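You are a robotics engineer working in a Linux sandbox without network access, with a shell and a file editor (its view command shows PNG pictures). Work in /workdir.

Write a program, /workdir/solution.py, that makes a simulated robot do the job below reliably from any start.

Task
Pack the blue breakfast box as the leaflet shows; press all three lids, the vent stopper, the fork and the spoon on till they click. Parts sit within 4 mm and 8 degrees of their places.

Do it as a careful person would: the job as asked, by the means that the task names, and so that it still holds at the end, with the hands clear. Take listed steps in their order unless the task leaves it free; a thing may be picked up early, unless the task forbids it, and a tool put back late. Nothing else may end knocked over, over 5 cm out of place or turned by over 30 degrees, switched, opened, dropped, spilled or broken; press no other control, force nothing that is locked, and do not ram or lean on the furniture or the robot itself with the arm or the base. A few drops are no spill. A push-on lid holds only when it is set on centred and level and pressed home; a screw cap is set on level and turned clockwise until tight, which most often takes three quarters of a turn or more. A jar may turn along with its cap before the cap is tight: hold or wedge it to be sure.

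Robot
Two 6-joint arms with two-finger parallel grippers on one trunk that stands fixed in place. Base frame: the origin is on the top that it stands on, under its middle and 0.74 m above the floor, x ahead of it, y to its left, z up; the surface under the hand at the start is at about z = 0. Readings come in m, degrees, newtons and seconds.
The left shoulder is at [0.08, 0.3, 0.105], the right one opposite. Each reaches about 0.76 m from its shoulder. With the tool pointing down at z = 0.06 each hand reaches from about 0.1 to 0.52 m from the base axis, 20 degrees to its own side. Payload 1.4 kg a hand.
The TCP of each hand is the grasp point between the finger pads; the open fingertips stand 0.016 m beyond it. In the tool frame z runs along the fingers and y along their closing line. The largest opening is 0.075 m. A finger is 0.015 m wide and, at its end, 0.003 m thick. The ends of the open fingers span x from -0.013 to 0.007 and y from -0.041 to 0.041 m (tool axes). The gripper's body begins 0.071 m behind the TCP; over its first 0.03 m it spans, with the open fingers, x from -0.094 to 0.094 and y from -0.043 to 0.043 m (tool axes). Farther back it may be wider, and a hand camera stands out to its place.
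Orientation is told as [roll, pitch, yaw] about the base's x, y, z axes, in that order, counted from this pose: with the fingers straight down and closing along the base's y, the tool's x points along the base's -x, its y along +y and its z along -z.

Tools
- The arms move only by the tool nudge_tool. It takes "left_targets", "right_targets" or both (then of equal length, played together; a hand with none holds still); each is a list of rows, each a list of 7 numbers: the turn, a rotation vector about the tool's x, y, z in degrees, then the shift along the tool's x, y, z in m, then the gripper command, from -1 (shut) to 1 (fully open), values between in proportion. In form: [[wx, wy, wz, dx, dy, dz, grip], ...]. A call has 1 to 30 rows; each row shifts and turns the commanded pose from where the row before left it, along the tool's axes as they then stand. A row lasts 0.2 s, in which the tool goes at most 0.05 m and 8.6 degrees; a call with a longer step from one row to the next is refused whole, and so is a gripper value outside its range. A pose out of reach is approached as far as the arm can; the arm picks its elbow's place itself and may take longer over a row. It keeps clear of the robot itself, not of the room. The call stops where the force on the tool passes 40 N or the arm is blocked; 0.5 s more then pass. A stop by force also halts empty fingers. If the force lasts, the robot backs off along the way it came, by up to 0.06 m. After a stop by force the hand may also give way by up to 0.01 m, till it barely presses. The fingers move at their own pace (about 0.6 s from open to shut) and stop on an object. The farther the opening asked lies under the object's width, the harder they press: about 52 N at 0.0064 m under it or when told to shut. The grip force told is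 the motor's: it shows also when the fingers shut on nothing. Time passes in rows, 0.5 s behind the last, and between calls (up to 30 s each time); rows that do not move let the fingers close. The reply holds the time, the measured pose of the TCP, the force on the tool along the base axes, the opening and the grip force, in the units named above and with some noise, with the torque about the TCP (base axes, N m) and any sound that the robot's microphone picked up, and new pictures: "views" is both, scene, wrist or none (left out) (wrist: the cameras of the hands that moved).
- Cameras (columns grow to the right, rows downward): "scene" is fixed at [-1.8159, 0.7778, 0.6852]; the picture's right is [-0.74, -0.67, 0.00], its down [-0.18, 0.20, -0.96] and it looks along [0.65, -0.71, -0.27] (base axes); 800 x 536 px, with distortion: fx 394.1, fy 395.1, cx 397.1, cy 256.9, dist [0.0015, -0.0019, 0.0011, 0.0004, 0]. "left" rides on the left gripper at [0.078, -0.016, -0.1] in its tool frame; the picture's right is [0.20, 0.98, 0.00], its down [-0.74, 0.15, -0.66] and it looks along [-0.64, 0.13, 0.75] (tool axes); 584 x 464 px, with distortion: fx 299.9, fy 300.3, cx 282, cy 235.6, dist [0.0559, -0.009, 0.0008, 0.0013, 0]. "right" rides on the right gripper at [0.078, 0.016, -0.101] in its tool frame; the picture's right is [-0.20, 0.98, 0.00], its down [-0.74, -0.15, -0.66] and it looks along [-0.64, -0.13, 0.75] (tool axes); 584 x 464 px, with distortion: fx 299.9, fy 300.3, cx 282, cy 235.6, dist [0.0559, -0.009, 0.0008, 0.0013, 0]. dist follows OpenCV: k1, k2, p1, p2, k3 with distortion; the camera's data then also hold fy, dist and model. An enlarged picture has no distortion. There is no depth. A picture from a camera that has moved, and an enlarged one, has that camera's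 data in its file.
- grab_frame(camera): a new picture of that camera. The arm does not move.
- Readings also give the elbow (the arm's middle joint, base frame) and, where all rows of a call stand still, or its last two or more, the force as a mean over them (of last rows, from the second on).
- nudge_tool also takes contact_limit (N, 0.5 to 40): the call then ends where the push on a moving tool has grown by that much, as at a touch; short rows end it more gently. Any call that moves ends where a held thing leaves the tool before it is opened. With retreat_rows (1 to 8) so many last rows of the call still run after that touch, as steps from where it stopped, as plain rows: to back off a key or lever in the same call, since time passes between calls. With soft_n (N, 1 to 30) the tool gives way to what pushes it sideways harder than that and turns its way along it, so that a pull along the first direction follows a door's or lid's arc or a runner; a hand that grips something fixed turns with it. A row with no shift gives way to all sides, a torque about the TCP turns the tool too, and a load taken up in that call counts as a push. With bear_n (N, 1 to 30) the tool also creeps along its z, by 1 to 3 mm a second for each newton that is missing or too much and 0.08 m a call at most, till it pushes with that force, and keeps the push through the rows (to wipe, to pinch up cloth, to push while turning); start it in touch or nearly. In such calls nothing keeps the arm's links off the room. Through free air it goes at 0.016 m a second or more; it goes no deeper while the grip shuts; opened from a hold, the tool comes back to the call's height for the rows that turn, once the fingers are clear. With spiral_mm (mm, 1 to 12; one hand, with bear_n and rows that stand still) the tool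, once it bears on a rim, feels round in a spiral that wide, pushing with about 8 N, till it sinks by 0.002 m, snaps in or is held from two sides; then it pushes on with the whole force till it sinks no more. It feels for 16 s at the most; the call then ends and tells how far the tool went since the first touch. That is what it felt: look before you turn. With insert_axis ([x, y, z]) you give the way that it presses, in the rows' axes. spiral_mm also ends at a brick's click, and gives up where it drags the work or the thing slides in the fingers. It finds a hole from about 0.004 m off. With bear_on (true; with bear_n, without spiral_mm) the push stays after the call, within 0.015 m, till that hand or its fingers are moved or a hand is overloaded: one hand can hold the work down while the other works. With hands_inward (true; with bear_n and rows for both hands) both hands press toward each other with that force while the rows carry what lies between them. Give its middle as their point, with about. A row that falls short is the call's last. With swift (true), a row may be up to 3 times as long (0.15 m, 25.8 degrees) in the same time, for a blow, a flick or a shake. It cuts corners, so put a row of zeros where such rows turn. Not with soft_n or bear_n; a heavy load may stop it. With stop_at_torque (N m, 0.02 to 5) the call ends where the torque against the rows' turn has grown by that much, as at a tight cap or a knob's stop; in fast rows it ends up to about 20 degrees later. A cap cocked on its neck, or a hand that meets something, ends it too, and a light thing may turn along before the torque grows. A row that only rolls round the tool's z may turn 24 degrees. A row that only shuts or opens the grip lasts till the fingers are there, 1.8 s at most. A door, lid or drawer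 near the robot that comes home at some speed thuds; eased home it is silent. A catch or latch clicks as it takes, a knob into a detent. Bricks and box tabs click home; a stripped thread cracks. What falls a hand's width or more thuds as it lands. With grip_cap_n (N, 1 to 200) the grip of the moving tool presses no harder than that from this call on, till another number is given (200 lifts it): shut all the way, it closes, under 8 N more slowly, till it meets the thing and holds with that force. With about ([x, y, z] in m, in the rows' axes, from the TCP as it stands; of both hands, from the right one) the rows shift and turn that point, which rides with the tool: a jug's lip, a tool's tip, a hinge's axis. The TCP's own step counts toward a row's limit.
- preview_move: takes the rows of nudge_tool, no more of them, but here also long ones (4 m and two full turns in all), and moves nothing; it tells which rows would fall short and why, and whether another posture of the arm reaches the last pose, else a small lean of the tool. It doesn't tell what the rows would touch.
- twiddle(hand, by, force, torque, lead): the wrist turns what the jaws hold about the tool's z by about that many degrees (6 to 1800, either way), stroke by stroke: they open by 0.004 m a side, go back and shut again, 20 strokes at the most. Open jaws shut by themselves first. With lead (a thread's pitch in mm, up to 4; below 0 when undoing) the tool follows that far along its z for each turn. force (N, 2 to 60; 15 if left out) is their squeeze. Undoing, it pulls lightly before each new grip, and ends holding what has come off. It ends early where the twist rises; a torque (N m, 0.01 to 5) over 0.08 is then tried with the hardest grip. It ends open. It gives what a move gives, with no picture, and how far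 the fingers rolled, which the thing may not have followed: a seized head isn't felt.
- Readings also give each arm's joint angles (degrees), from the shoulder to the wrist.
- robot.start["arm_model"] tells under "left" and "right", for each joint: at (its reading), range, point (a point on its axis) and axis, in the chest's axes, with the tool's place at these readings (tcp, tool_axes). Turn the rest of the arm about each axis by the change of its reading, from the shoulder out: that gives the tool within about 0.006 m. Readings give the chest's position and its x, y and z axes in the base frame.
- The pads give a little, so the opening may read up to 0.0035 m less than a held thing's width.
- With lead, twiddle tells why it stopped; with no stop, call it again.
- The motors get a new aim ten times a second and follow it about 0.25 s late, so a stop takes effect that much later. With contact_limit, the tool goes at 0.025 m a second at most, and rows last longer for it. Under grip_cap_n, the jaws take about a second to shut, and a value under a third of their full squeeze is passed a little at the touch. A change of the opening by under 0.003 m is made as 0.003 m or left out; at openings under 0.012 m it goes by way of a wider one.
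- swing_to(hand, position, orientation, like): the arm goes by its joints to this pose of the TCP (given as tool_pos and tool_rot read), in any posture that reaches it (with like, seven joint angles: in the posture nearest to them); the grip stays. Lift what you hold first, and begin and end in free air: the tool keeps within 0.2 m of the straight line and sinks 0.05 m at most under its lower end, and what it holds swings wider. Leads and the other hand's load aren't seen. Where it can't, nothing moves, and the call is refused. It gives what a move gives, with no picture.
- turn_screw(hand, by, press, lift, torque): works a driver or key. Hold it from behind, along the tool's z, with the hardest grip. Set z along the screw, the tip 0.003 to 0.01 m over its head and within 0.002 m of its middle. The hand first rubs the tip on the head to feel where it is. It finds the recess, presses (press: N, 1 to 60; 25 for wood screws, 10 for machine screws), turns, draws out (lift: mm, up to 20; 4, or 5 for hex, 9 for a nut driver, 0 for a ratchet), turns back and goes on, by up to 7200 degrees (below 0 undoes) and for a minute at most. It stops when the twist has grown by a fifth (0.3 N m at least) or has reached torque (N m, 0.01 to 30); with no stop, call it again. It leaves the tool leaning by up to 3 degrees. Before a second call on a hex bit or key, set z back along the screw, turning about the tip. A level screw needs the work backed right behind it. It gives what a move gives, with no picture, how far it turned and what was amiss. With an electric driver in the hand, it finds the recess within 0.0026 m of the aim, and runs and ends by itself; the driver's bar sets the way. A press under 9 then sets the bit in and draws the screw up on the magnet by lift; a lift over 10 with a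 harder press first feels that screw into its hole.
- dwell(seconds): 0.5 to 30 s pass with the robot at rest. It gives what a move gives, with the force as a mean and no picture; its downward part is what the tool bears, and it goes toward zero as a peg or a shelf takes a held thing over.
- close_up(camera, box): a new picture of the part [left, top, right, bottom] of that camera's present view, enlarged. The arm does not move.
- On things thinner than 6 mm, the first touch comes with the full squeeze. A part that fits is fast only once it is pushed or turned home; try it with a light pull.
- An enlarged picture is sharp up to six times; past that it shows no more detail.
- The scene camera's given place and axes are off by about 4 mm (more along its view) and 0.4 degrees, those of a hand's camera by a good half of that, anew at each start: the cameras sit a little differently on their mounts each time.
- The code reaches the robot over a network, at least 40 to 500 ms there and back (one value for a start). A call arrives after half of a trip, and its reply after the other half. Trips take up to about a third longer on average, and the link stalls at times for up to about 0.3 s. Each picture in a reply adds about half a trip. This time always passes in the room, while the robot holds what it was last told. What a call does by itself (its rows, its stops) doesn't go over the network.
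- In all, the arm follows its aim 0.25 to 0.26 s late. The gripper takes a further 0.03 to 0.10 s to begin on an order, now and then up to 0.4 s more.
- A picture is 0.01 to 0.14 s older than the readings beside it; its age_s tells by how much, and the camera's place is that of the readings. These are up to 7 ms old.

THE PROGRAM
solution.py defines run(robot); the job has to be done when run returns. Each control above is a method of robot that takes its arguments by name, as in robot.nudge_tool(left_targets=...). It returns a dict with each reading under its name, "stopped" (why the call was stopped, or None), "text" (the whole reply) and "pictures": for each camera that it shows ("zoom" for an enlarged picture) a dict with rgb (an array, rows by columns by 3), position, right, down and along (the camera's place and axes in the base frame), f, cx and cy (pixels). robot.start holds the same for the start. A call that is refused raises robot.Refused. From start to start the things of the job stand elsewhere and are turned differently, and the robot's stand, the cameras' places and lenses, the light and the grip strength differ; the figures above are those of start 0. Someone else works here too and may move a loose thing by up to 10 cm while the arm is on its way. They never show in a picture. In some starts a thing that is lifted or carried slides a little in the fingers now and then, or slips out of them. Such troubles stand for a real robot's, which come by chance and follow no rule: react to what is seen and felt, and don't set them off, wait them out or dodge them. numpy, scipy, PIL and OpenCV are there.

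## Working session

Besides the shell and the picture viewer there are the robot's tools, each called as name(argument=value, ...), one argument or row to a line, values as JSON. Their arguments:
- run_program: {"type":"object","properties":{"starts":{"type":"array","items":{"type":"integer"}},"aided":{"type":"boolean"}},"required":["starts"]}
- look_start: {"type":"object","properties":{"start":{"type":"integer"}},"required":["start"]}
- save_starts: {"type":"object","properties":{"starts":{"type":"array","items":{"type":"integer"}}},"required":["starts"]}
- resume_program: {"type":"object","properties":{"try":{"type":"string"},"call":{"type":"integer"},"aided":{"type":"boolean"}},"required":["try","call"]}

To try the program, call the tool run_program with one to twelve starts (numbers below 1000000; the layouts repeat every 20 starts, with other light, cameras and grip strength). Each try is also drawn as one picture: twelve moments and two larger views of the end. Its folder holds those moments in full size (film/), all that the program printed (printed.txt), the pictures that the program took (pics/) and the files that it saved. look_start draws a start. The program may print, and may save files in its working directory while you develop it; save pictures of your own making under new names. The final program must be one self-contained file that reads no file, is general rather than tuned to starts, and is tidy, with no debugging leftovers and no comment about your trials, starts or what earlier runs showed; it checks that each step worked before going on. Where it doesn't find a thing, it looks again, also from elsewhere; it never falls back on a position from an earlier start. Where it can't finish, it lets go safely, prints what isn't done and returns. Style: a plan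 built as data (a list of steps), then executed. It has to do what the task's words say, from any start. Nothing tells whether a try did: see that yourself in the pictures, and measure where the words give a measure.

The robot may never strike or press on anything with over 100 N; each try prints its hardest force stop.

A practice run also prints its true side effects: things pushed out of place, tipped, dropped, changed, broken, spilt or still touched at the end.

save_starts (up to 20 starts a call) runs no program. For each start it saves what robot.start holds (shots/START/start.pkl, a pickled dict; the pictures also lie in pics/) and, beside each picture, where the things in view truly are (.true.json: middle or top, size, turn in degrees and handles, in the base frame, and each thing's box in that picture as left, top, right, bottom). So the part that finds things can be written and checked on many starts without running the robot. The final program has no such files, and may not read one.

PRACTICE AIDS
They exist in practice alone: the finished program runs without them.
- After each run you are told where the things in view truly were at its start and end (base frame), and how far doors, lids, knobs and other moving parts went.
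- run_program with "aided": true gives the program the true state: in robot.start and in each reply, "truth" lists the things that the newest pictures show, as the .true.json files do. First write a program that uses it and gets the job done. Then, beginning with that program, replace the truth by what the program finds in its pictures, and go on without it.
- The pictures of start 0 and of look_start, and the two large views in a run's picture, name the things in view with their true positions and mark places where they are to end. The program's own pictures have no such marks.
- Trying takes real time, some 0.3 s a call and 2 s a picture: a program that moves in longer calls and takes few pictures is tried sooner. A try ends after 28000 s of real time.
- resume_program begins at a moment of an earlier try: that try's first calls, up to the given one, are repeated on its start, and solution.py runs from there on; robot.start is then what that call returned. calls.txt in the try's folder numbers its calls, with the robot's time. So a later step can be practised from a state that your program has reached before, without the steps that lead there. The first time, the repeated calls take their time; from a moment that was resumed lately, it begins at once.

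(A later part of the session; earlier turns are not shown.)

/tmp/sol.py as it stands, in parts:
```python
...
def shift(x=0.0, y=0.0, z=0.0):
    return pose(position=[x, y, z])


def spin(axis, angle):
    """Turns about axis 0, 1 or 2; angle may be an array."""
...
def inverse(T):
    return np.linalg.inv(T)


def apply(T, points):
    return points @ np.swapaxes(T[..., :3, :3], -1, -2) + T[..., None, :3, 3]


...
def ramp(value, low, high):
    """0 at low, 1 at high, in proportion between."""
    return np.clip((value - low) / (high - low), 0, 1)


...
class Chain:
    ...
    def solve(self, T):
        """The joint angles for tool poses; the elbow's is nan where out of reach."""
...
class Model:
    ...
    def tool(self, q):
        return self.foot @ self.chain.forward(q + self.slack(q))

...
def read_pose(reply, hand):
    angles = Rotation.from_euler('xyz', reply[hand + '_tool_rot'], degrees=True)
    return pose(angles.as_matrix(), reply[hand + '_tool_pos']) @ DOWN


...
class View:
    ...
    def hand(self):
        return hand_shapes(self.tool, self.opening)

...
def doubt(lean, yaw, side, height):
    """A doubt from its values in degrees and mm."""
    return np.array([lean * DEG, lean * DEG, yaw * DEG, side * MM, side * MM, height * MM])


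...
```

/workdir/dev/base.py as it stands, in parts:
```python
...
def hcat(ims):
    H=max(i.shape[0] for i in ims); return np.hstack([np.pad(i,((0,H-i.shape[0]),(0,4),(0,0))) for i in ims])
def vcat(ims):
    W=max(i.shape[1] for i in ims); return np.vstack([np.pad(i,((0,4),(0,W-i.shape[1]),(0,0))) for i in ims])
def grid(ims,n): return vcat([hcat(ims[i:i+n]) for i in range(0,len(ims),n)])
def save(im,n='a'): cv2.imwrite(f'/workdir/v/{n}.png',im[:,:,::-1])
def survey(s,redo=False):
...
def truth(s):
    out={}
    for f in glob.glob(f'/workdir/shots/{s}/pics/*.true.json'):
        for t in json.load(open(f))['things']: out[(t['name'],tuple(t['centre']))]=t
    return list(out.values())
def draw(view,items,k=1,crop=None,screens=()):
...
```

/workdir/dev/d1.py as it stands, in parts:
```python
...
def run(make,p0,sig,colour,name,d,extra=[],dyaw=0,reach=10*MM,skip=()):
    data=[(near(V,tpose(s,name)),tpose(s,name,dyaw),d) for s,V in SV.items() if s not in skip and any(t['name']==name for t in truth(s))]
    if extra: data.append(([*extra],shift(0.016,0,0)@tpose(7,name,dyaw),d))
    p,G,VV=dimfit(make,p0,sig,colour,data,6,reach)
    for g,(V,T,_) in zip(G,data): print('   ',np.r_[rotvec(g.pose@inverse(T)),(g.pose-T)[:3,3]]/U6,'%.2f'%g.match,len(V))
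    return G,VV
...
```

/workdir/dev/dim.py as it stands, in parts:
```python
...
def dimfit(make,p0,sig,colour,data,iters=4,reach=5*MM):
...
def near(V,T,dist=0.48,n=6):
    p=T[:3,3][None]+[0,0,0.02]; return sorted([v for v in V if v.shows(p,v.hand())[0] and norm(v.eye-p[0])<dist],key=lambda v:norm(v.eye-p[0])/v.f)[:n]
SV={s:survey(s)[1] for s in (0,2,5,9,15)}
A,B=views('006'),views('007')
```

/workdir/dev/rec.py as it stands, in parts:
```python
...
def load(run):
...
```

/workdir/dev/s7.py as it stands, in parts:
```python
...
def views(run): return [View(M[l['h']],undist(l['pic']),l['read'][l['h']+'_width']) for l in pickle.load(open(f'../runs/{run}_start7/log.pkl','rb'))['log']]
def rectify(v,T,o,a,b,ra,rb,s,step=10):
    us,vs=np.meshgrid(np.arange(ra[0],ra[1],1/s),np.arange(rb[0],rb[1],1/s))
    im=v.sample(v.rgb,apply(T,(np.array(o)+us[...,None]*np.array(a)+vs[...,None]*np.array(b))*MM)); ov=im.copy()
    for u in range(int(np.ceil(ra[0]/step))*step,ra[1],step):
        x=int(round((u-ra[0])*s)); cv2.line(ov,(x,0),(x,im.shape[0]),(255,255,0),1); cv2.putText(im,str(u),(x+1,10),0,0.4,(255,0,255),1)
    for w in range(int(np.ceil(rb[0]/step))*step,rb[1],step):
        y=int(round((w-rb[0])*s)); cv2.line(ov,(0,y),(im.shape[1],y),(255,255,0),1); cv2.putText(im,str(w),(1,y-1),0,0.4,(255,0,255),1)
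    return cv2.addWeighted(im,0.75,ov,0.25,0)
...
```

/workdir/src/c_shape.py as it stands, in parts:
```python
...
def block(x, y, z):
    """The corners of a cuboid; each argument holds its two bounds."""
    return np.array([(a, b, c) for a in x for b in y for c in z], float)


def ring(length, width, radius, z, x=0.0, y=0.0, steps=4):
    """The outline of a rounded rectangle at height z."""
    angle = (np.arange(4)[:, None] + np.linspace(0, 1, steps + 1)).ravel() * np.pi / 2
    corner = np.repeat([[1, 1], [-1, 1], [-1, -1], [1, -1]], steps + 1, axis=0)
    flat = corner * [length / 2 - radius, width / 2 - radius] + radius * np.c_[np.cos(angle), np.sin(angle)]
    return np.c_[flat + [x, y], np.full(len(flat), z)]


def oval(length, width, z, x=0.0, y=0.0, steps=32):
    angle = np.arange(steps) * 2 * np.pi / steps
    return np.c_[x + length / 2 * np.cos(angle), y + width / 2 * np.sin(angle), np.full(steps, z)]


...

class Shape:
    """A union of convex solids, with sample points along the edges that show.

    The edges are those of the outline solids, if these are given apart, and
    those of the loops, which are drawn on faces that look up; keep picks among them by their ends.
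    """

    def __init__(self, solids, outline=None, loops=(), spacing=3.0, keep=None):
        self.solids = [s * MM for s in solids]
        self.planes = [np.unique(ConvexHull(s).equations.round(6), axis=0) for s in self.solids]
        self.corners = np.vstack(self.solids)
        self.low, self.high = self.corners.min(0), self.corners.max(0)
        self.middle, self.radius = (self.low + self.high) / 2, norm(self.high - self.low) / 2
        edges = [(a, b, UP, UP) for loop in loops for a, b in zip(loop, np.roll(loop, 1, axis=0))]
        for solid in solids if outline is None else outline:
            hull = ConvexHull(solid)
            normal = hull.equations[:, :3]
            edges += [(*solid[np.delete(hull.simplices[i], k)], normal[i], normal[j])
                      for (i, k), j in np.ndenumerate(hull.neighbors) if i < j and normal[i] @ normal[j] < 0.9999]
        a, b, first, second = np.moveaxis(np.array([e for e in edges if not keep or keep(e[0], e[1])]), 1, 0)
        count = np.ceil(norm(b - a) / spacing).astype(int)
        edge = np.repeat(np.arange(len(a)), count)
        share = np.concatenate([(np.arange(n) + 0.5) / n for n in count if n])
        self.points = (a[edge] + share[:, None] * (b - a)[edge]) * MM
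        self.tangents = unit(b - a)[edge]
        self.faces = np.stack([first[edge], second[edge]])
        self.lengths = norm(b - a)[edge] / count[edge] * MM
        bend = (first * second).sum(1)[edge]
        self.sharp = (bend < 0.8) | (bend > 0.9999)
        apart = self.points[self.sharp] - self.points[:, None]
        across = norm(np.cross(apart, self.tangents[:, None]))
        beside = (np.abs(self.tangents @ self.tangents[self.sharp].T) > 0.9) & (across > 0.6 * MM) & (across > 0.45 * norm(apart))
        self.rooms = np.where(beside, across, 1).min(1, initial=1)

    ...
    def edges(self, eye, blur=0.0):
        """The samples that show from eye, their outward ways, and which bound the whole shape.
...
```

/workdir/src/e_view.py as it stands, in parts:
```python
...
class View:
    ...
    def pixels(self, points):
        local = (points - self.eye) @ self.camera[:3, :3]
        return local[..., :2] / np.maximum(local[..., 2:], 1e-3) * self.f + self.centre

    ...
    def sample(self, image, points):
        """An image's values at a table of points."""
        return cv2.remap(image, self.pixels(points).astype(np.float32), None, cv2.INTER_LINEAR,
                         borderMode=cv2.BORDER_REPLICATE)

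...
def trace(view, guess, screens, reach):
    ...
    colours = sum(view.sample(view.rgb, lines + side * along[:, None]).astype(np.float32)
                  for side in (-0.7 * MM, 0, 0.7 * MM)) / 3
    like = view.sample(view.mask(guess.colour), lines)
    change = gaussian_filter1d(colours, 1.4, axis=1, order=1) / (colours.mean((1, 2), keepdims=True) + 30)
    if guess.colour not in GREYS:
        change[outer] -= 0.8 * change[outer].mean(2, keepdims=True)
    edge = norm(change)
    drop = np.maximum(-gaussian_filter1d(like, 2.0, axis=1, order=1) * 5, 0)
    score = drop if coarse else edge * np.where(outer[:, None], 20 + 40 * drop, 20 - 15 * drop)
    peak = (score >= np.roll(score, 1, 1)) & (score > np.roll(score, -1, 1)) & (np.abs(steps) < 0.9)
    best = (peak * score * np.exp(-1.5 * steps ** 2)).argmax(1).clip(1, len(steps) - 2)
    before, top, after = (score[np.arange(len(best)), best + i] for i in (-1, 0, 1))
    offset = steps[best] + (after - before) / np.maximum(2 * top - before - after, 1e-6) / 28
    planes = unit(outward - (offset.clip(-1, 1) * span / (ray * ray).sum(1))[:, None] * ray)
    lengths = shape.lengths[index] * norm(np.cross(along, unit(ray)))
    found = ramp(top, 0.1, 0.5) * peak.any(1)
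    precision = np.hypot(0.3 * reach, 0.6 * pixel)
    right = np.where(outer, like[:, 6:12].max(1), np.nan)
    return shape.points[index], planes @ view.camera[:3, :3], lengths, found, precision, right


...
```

View /workdir/v/a.png

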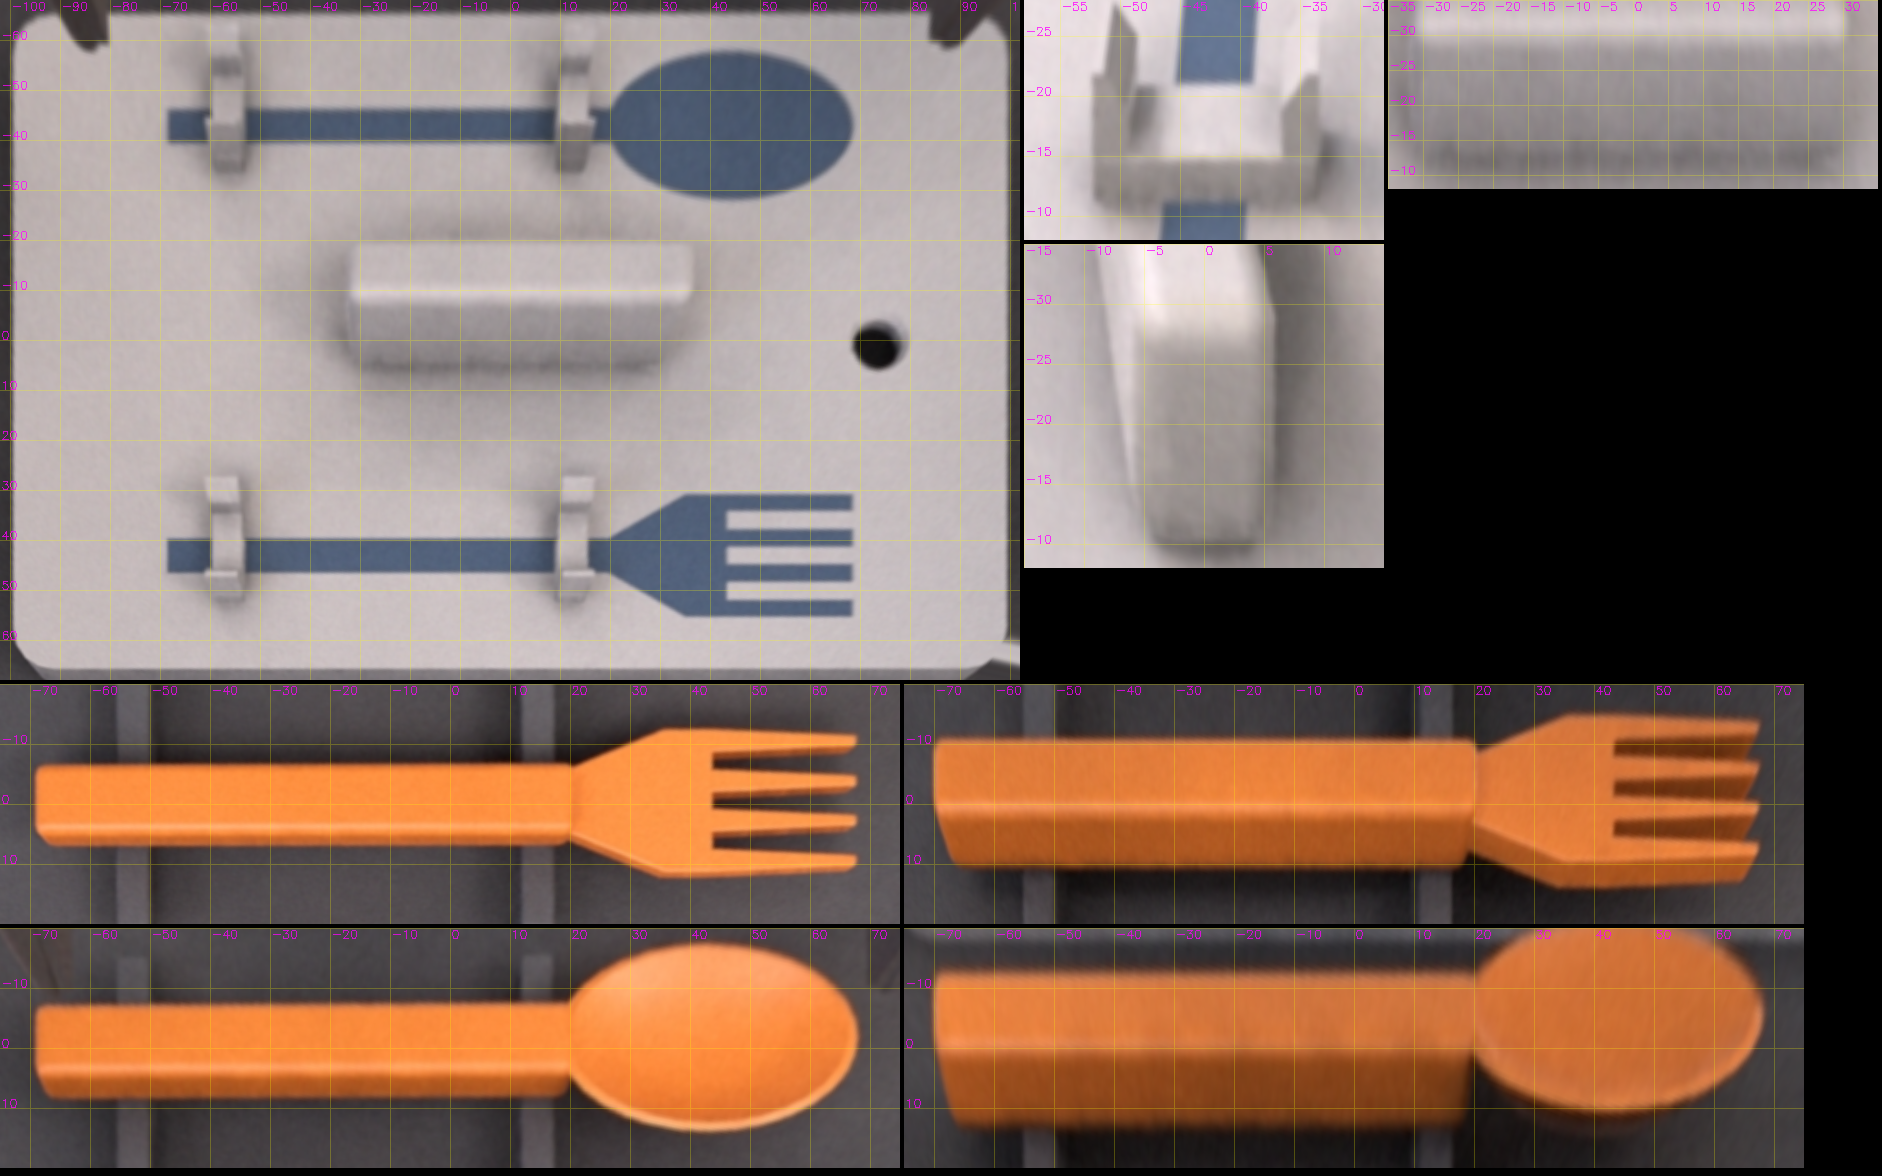

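```bash
cd /workdir; python - <<'E'
s=open('/workdir/src/c_shape.py').read()
s=s.replace("spacing=3.0, keep=None):","spacing=3.0, keep=None, smooth=False):").replace("self.sharp = (bend < 0.8) | (bend > 0.9999)","self.sharp = (bend < 0.8) & (not smooth) | (bend > 0.9999)")
s=s.replace("keep picks among them by their ends.","keep picks among them by their ends.\n    A smooth shape shows no creases.")
s=s.replace('''class Shape:''','''def prism(outline, low, high):
    return np.array([(x, y, z) for x, y, *_ in outline for z in (low, high)], float)


def bar(x, y, z, bevel):
    """A cuboid with bevelled edges."""
    inner = np.array([x, y, z]) + [bevel, -bevel]
    return np.vstack([block(*np.where(np.arange(3)[:, None] == axis, [x, y, z], inner)) for axis in range(3)])


class Shape:''')
open('/workdir/src/c_shape.py','w').write(s)
E
cd dev; cat > d2.py <<'E'
from d1 import *
def fork(x0,w,h,lo,hi,fx,fw,tx,tw):
    return Shape([bar((x0,20),(-w/2,w/2),(0,h),0.8),prism([(19,5),(19,-5),(fx,fw),(fx,-fw),(tx,tw),(tx,-tw)],lo,hi)],smooth=True,spacing=2.5,keep=lambda a,b:min(a[0],b[0])<60)
def spoon(x0,w,h,hi,ex,el,ew,lo):
    return Shape([bar((x0,20),(-w/2,w/2),(0,h),0.8),np.vstack([oval(el,ew,hi,ex),oval(el,ew,hi-1.5,ex),oval(el*.6,ew*.6,lo,ex)])],smooth=True,spacing=2.5)
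ims=[]
def show(G,VV,n,k=400):
    g=G[-1]
    for v in VV[-1][:n]: ims.append(draw(v,[(g.shape,g.pose)],k,apply(g.pose,g.shape.corners),v.hand()))
d=doubt(0.3,3,8,1)
show(*run(fork,[-68.5,12,9,2,7.5,35,12,68.5,11],[.5,1,.3,2,2,2,1,.01,1],'orange','orange fork',d,[A[18],A[19]]),2,600)
show(*run(spoon,[-68.5,12,9,8,44,49,31,2],[.5,1,.3,2,1,1,1,2],'orange','orange spoon',d,[A[18]]),1,600)
def long(L,t,h,c,gap,rib,out,top):
    plate=np.array([(x,y*s,z) for x in(-t/2,t/2) for s in(1,-1) for y,z in((L/2-c,0),(L/2,c),(L/2,h-c),(L/2-c,h))])
    return Shape([plate]+[block((0,out),sorted((s*gap,s*(gap+rib))),(0,top)) for s in(1,-1)],[plate])
def short(L,t,h,c):
    return Shape([np.array([(y*s,x,z) for x in(-t/2,t/2) for s in(1,-1) for y,z in((L/2-c,0),(L/2,c),(L/2,h-c),(L/2-c,h))])])
import d1
G,VV=run(long,[116,3,46,1.5,2,2.5,5.5,45],[1,.3,.5,1,.01,.01,.01,.01],'cream','long divider',d,[A[8],A[9]],reach=8*MM); show(G,VV,2,600); T=G[-1].pose; v=VV[-1][0]
r1=rectify(v,T,(5.5,0,0),(0,1,0),(0,0,-1),(-15,15),(-52,3),8,5); r2=rectify(v,T,(1.5,0,0),(0,1,0),(0,0,-1),(-62,62),(-52,3),6,5); r3=rectify(VV[-1][1],T,(0,0,44),(1,0,0),(0,1,0),(-12,12),(-20,20),10,2)
show(*run(short,[70,3,46,1.5],[1,.3,.5,1],'cream','short divider',d,[A[10]],reach=8*MM),1,600)
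def toast(L,W,h,r): return Shape([np.vstack([ring(L,W,r,1.5,steps=2),ring(L,W,r,h-1.5,steps=2),ring(L-3,W-3,r-1,0,steps=2),ring(L-3,W-3,r-1,h,steps=2)])],smooth=True)
data=[]
for s,V in SV.items():
    for t in truth(s):
        if 'sandw' in t['name'] and t['tilt']<2: T=shift(*t['centre'][:2],t['foot_top_z'][0])@spin(2,t['yaw']*DEG); data.append((near(V,T),T,doubt(1,5,8,1)))
p,G,VV=dimfit(toast,[97,44,31,5],[1,1,1,2],'toast',data,6,10*MM); print([round(g.match,2) for g in G])
save(vcat([grid(ims,3),hcat([r1,r2,r3]+[draw(V[0],[(g.shape,g.pose)],280,apply(g.pose,g.shape.corners)) for g,V in list(zip(G,VV))[:3] if V])]))
E
python d2.py | grep -v "^   "
```

```text
fork {'x0': -68.24, 'w': 12.51, 'h': 8.48, 'lo': 2.74, 'hi': 6.54, 'fx': 35.53, 'fw': 12.49, 'tx': 68.5, 'tw': 11.13} sd [0.31 0.12 0.19 0.33 0.34 0.7  0.22 0.01 0.25] med miss 0.25
spoon {'x0': -68.53, 'w': 13.42, 'h': 8.61, 'hi': 8.61, 'ex': 43.51, 'el': 50.15, 'ew': 32.14, 'lo': 2.0} sd [0.36 0.12 0.27 0.53 0.38 0.33 0.23 2.  ] med miss 0.27
long {'L': 115.97, 't': 3.17, 'h': 45.31, 'c': 2.11, 'gap': 2.0, 'rib': 2.5, 'out': 5.5, 'top': 45.0} sd [0.28 0.08 0.24 0.39 0.01 0.01 0.01 0.01] med miss 0.15
short {'L': 69.62, 't': 3.15, 'h': 45.3, 'c': 1.96} sd [0.21 0.11 0.24 0.35] med miss 0.19
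toast {'L': 96.81, 'W': 43.29, 'h': 30.88, 'r': 5.06} sd [0.2  0.14 0.32 0.28] med miss 0.28
[np.float64(0.81), np.float64(0.78), np.float64(0.63), np.float64(0.74), np.float64(0.71), np.float64(0.87), np.float64(0.87), np.float64(0.74)]
```

View /workdir/v/a.png

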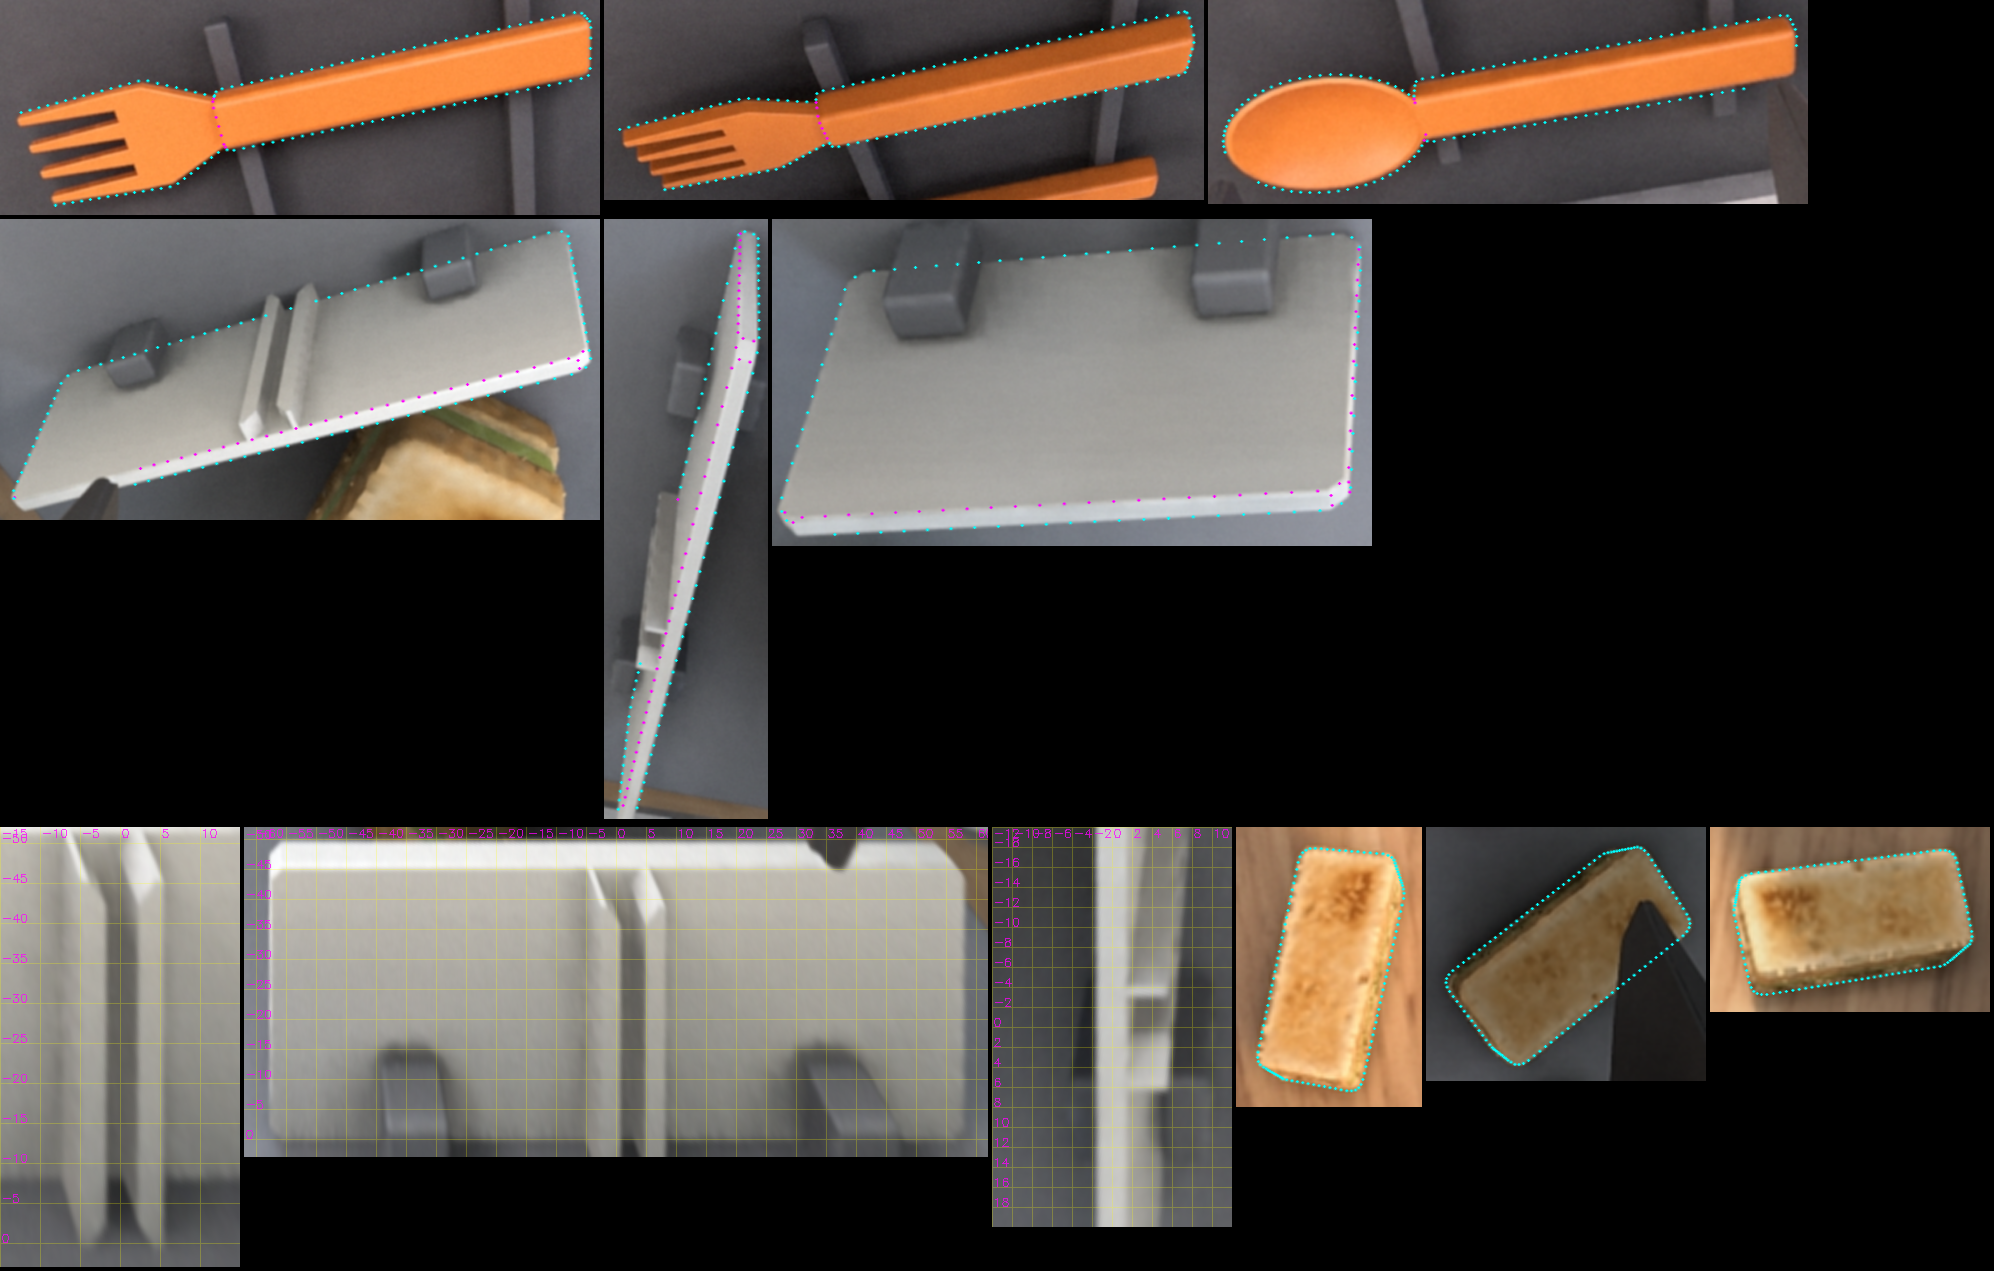

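```bash
cd /workdir; python - <<'E'
s=open('/workdir/src/e_view.py').read()
a=s.index("    score = drop if coarse"); b=s.index("    offset = steps[best]")
s=s[:a]+"""    signal = drop if coarse else edge
    score = signal if coarse else signal * np.where(outer[:, None], 20 + 40 * drop, 20 - 15 * drop)
    peak = (signal >= np.roll(signal, 1, 1)) & (signal > np.roll(signal, -1, 1)) & (np.abs(steps) < 0.9)
    best = (peak * score * np.exp(-1.5 * steps ** 2)).argmax(1).clip(1, len(steps) - 2)
    before, top, after = (signal[np.arange(len(best)), best + i] for i in (-1, 0, 1))
"""+s[b:]
s=s.replace("found = ramp(top, 0.1, 0.5) * peak.any(1)","found = ramp(score[np.arange(len(best)), best], 0.1, 0.5) * peak.any(1)")
open('/workdir/src/e_view.py','w').write(s)
E
cd dev; python - <<'E'
from s7 import *
for s in range(20):
    print(s,[(t['name'][:8],t['centre'],t.get('size'),t.get('yaw')) for t in truth(s) if 'leaf' in t['name']],[t['centre'][:2] for t in truth(s) if t['name']=='napkin' or 'stopper' in t['name'] or 'board' in t['name']])
c=M['left'].chain; print(c.hand,c.neck,c.upper,c.fore,c.base,c.offset,np.degrees(c.limits).T)
M2,V=survey(2); ims=[]
for v in V:
    P=np.stack(np.meshgrid(np.arange(-.7,.7,.001),np.arange(-.15,.7,.001)),-1)[::-1,::-1]; P=np.dstack([P[...,1],P[...,0],0*P[...,0]+0.004]); im=v.sample(v.rgb,P).astype(np.float32)
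    m=np.ones(v.rgb.shape[:2],np.uint8); m[335:]=0; m[:2]=0; m[:,:2]=0; m[:,-2:]=0
    for sh,T in v.hand()[:2]: cv2.fillConvexPoly(m,cv2.convexHull(v.pixels(apply(T,sh.corners)).astype(np.int32)),0)
    im[v.sample(cv2.erode(m,np.ones((15,15))),P)==0]=np.nan; ims.append(im.astype(np.float16))
im=np.nan_to_num(np.nanmedian(np.array(ims),0)).astype(np.uint8)
for y in range(-7,8): cv2.line(im,(699-y*100,0),(699-y*100,850),(255,255,0)); cv2.putText(im,str(y/10),(701-y*100,12),0,.4,(255,0,255))
for x in range(-1,8): cv2.line(im,(0,699-x*100),(1400,699-x*100),(255,255,0)); cv2.putText(im,str(x/10),(2,697-x*100),0,.4,(255,0,255))
L=pickle.load(open('../runs/007_start7/log.pkl','rb'))['log']; B=views('007'); out=[]
for i,ax in((9,0),(11,1)):
    h='left' if L[i]['h']=='right' else 'right'; T=M[h].tool(M[h].chain.solve(read_pose(L[i]['read'],h))); e=apply(inverse(T),B[i].eye)[0]; print(h,e,L[i]['read'][h+'_width'])
    out.append(rectify(B[i],T,(0,np.sign(e[1])*42,0),(1,0,0),(0,0,1),(-110,100),(-150,25),3) if ax==0 else rectify(B[i],T,(6,0,0),(0,1,0),(0,0,1),(-100,100),(-100,25),4.2))
save(vcat([im,hcat(out)]))
E
```

```text
0 [('leaflet', [0.609, -0.066, 0.133], [0.42, 0.193, 0.265], -91.0)] [[0.344, -0.355], [0.344, 0.235], [0.316, -0.36], [0.316, 0.22]]
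1 [('leaflet', [0.596, 0.04, 0.133], [0.42, 0.193, 0.265], -90.0)] [[0.344, 0.335], [0.344, -0.255], [0.326, -0.52], [0.384, 0.35]]
2 [('leaflet', [0.6, -0.051, 0.133], [0.42, 0.193, 0.265], -90.0)] [[0.344, 0.235], [0.319, -0.339], [0.326, -0.62]]
3 [('leaflet', [0.566, -0.034, 0.133], [0.42, 0.193, 0.265], -91.0)] [[0.294, 0.285], [0.283, -0.307], [0.276, -0.57]]
4 [('leaflet', [0.617, 0.02, 0.133], [0.42, 0.193, 0.265], -91.0)] [[0.446, -0.073], [0.344, 0.335], [0.344, -0.255], [0.326, -0.52]]
5 [('leaflet', [0.607, -0.068, 0.133], [0.42, 0.193, 0.265], -87.0)] [[0.344, 0.235], [0.319, -0.352], [0.326, -0.62]]
6 [] [[0.276, -0.37], [0.294, 0.485], [0.279, -0.091]]
7 [] [[0.165, -0.153], [0.344, 0.335], [0.344, -0.255], [0.326, -0.52]]
8 [('leaflet', [0.596, -0.06, 0.133], [0.42, 0.193, 0.265], -90.0)] [[0.344, 0.235], [0.324, -0.351], [0.326, -0.62]]
9 [('leaflet', [0.612, -0.042, 0.133], [0.42, 0.193, 0.265], -88.0)] [[0.244, -0.443], [0.344, 0.235], [0.344, -0.355]]
10 [('leaflet', [0.602, 0.003, 0.133], [0.42, 0.193, 0.265], -89.0)] [[0.344, 0.285], [0.331, -0.281], [0.326, -0.57]]
11 [('leaflet', [0.609, -0.047, 0.133], [0.42, 0.193, 0.265], -90.0)] [[0.344, 0.235], [0.332, -0.356], [0.326, -0.62]]
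12 [('leaflet', [0.613, 0.026, 0.133], [0.42, 0.193, 0.265], -92.0)] [[0.331, -0.343], [0.344, 0.335], [0.331, -0.235], [0.326, -0.52]]
13 [] [[0.212, 0.031], [0.326, -0.42], [0.344, 0.435], [0.344, -0.155]]
14 [('leaflet', [0.562, 0.008, 0.133], [0.42, 0.193, 0.265], -90.0)] [[0.294, 0.285], [0.282, -0.301], [0.276, -0.57]]
15 [('leaflet', [0.609, 0.019, 0.133], [0.42, 0.193, 0.265], -91.0)] [[0.344, 0.335], [0.344, -0.255], [0.326, -0.52]]
16 [('leaflet', [0.608, -0.072, 0.133], [0.42, 0.193, 0.265], -87.0)] [[0.344, -0.355], [0.344, 0.235], [0.326, -0.62], [0.384, 0.25]]
17 [('leaflet', [0.551, -0.073, 0.133], [0.42, 0.193, 0.265], -89.0)] [[0.159, -0.177], [0.282, -0.327], [0.294, 0.235], [0.276, -0.62]]
18 [('leaflet', [0.603, -0.075, 0.133], [0.42, 0.193, 0.265], -92.0)] [[0.344, -0.355], [0.344, 0.235], [0.326, -0.62]]
19 [('leaflet', [0.596, -0.06, 0.133], [0.42, 0.193, 0.265], -90.0)] [[0.154, -0.143], [0.344, 0.235], [0.333, -0.341]]
[[1.   0.   0.   0.04]
 [0.   1.   0.   0.  ]
 [0.   0.   1.   0.17]
 [0.   0.   0.   1.  ]] 0.07398968461664406 0.26405014675246824 0.2522061061909486 [0.06 0.3  0.1 ] 0.020000249998437525 [[-173.  -88.    2.  -88.  -88. -118.]
 [ 148.  118.  175.   88.   88.  118.]]
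right [ 0.    0.33 -0.  ] 0.0749
right [-0.33  0.01 -0.01] 0.0749<stdin>:11: RuntimeWarning: All-NaN slice encountered
```

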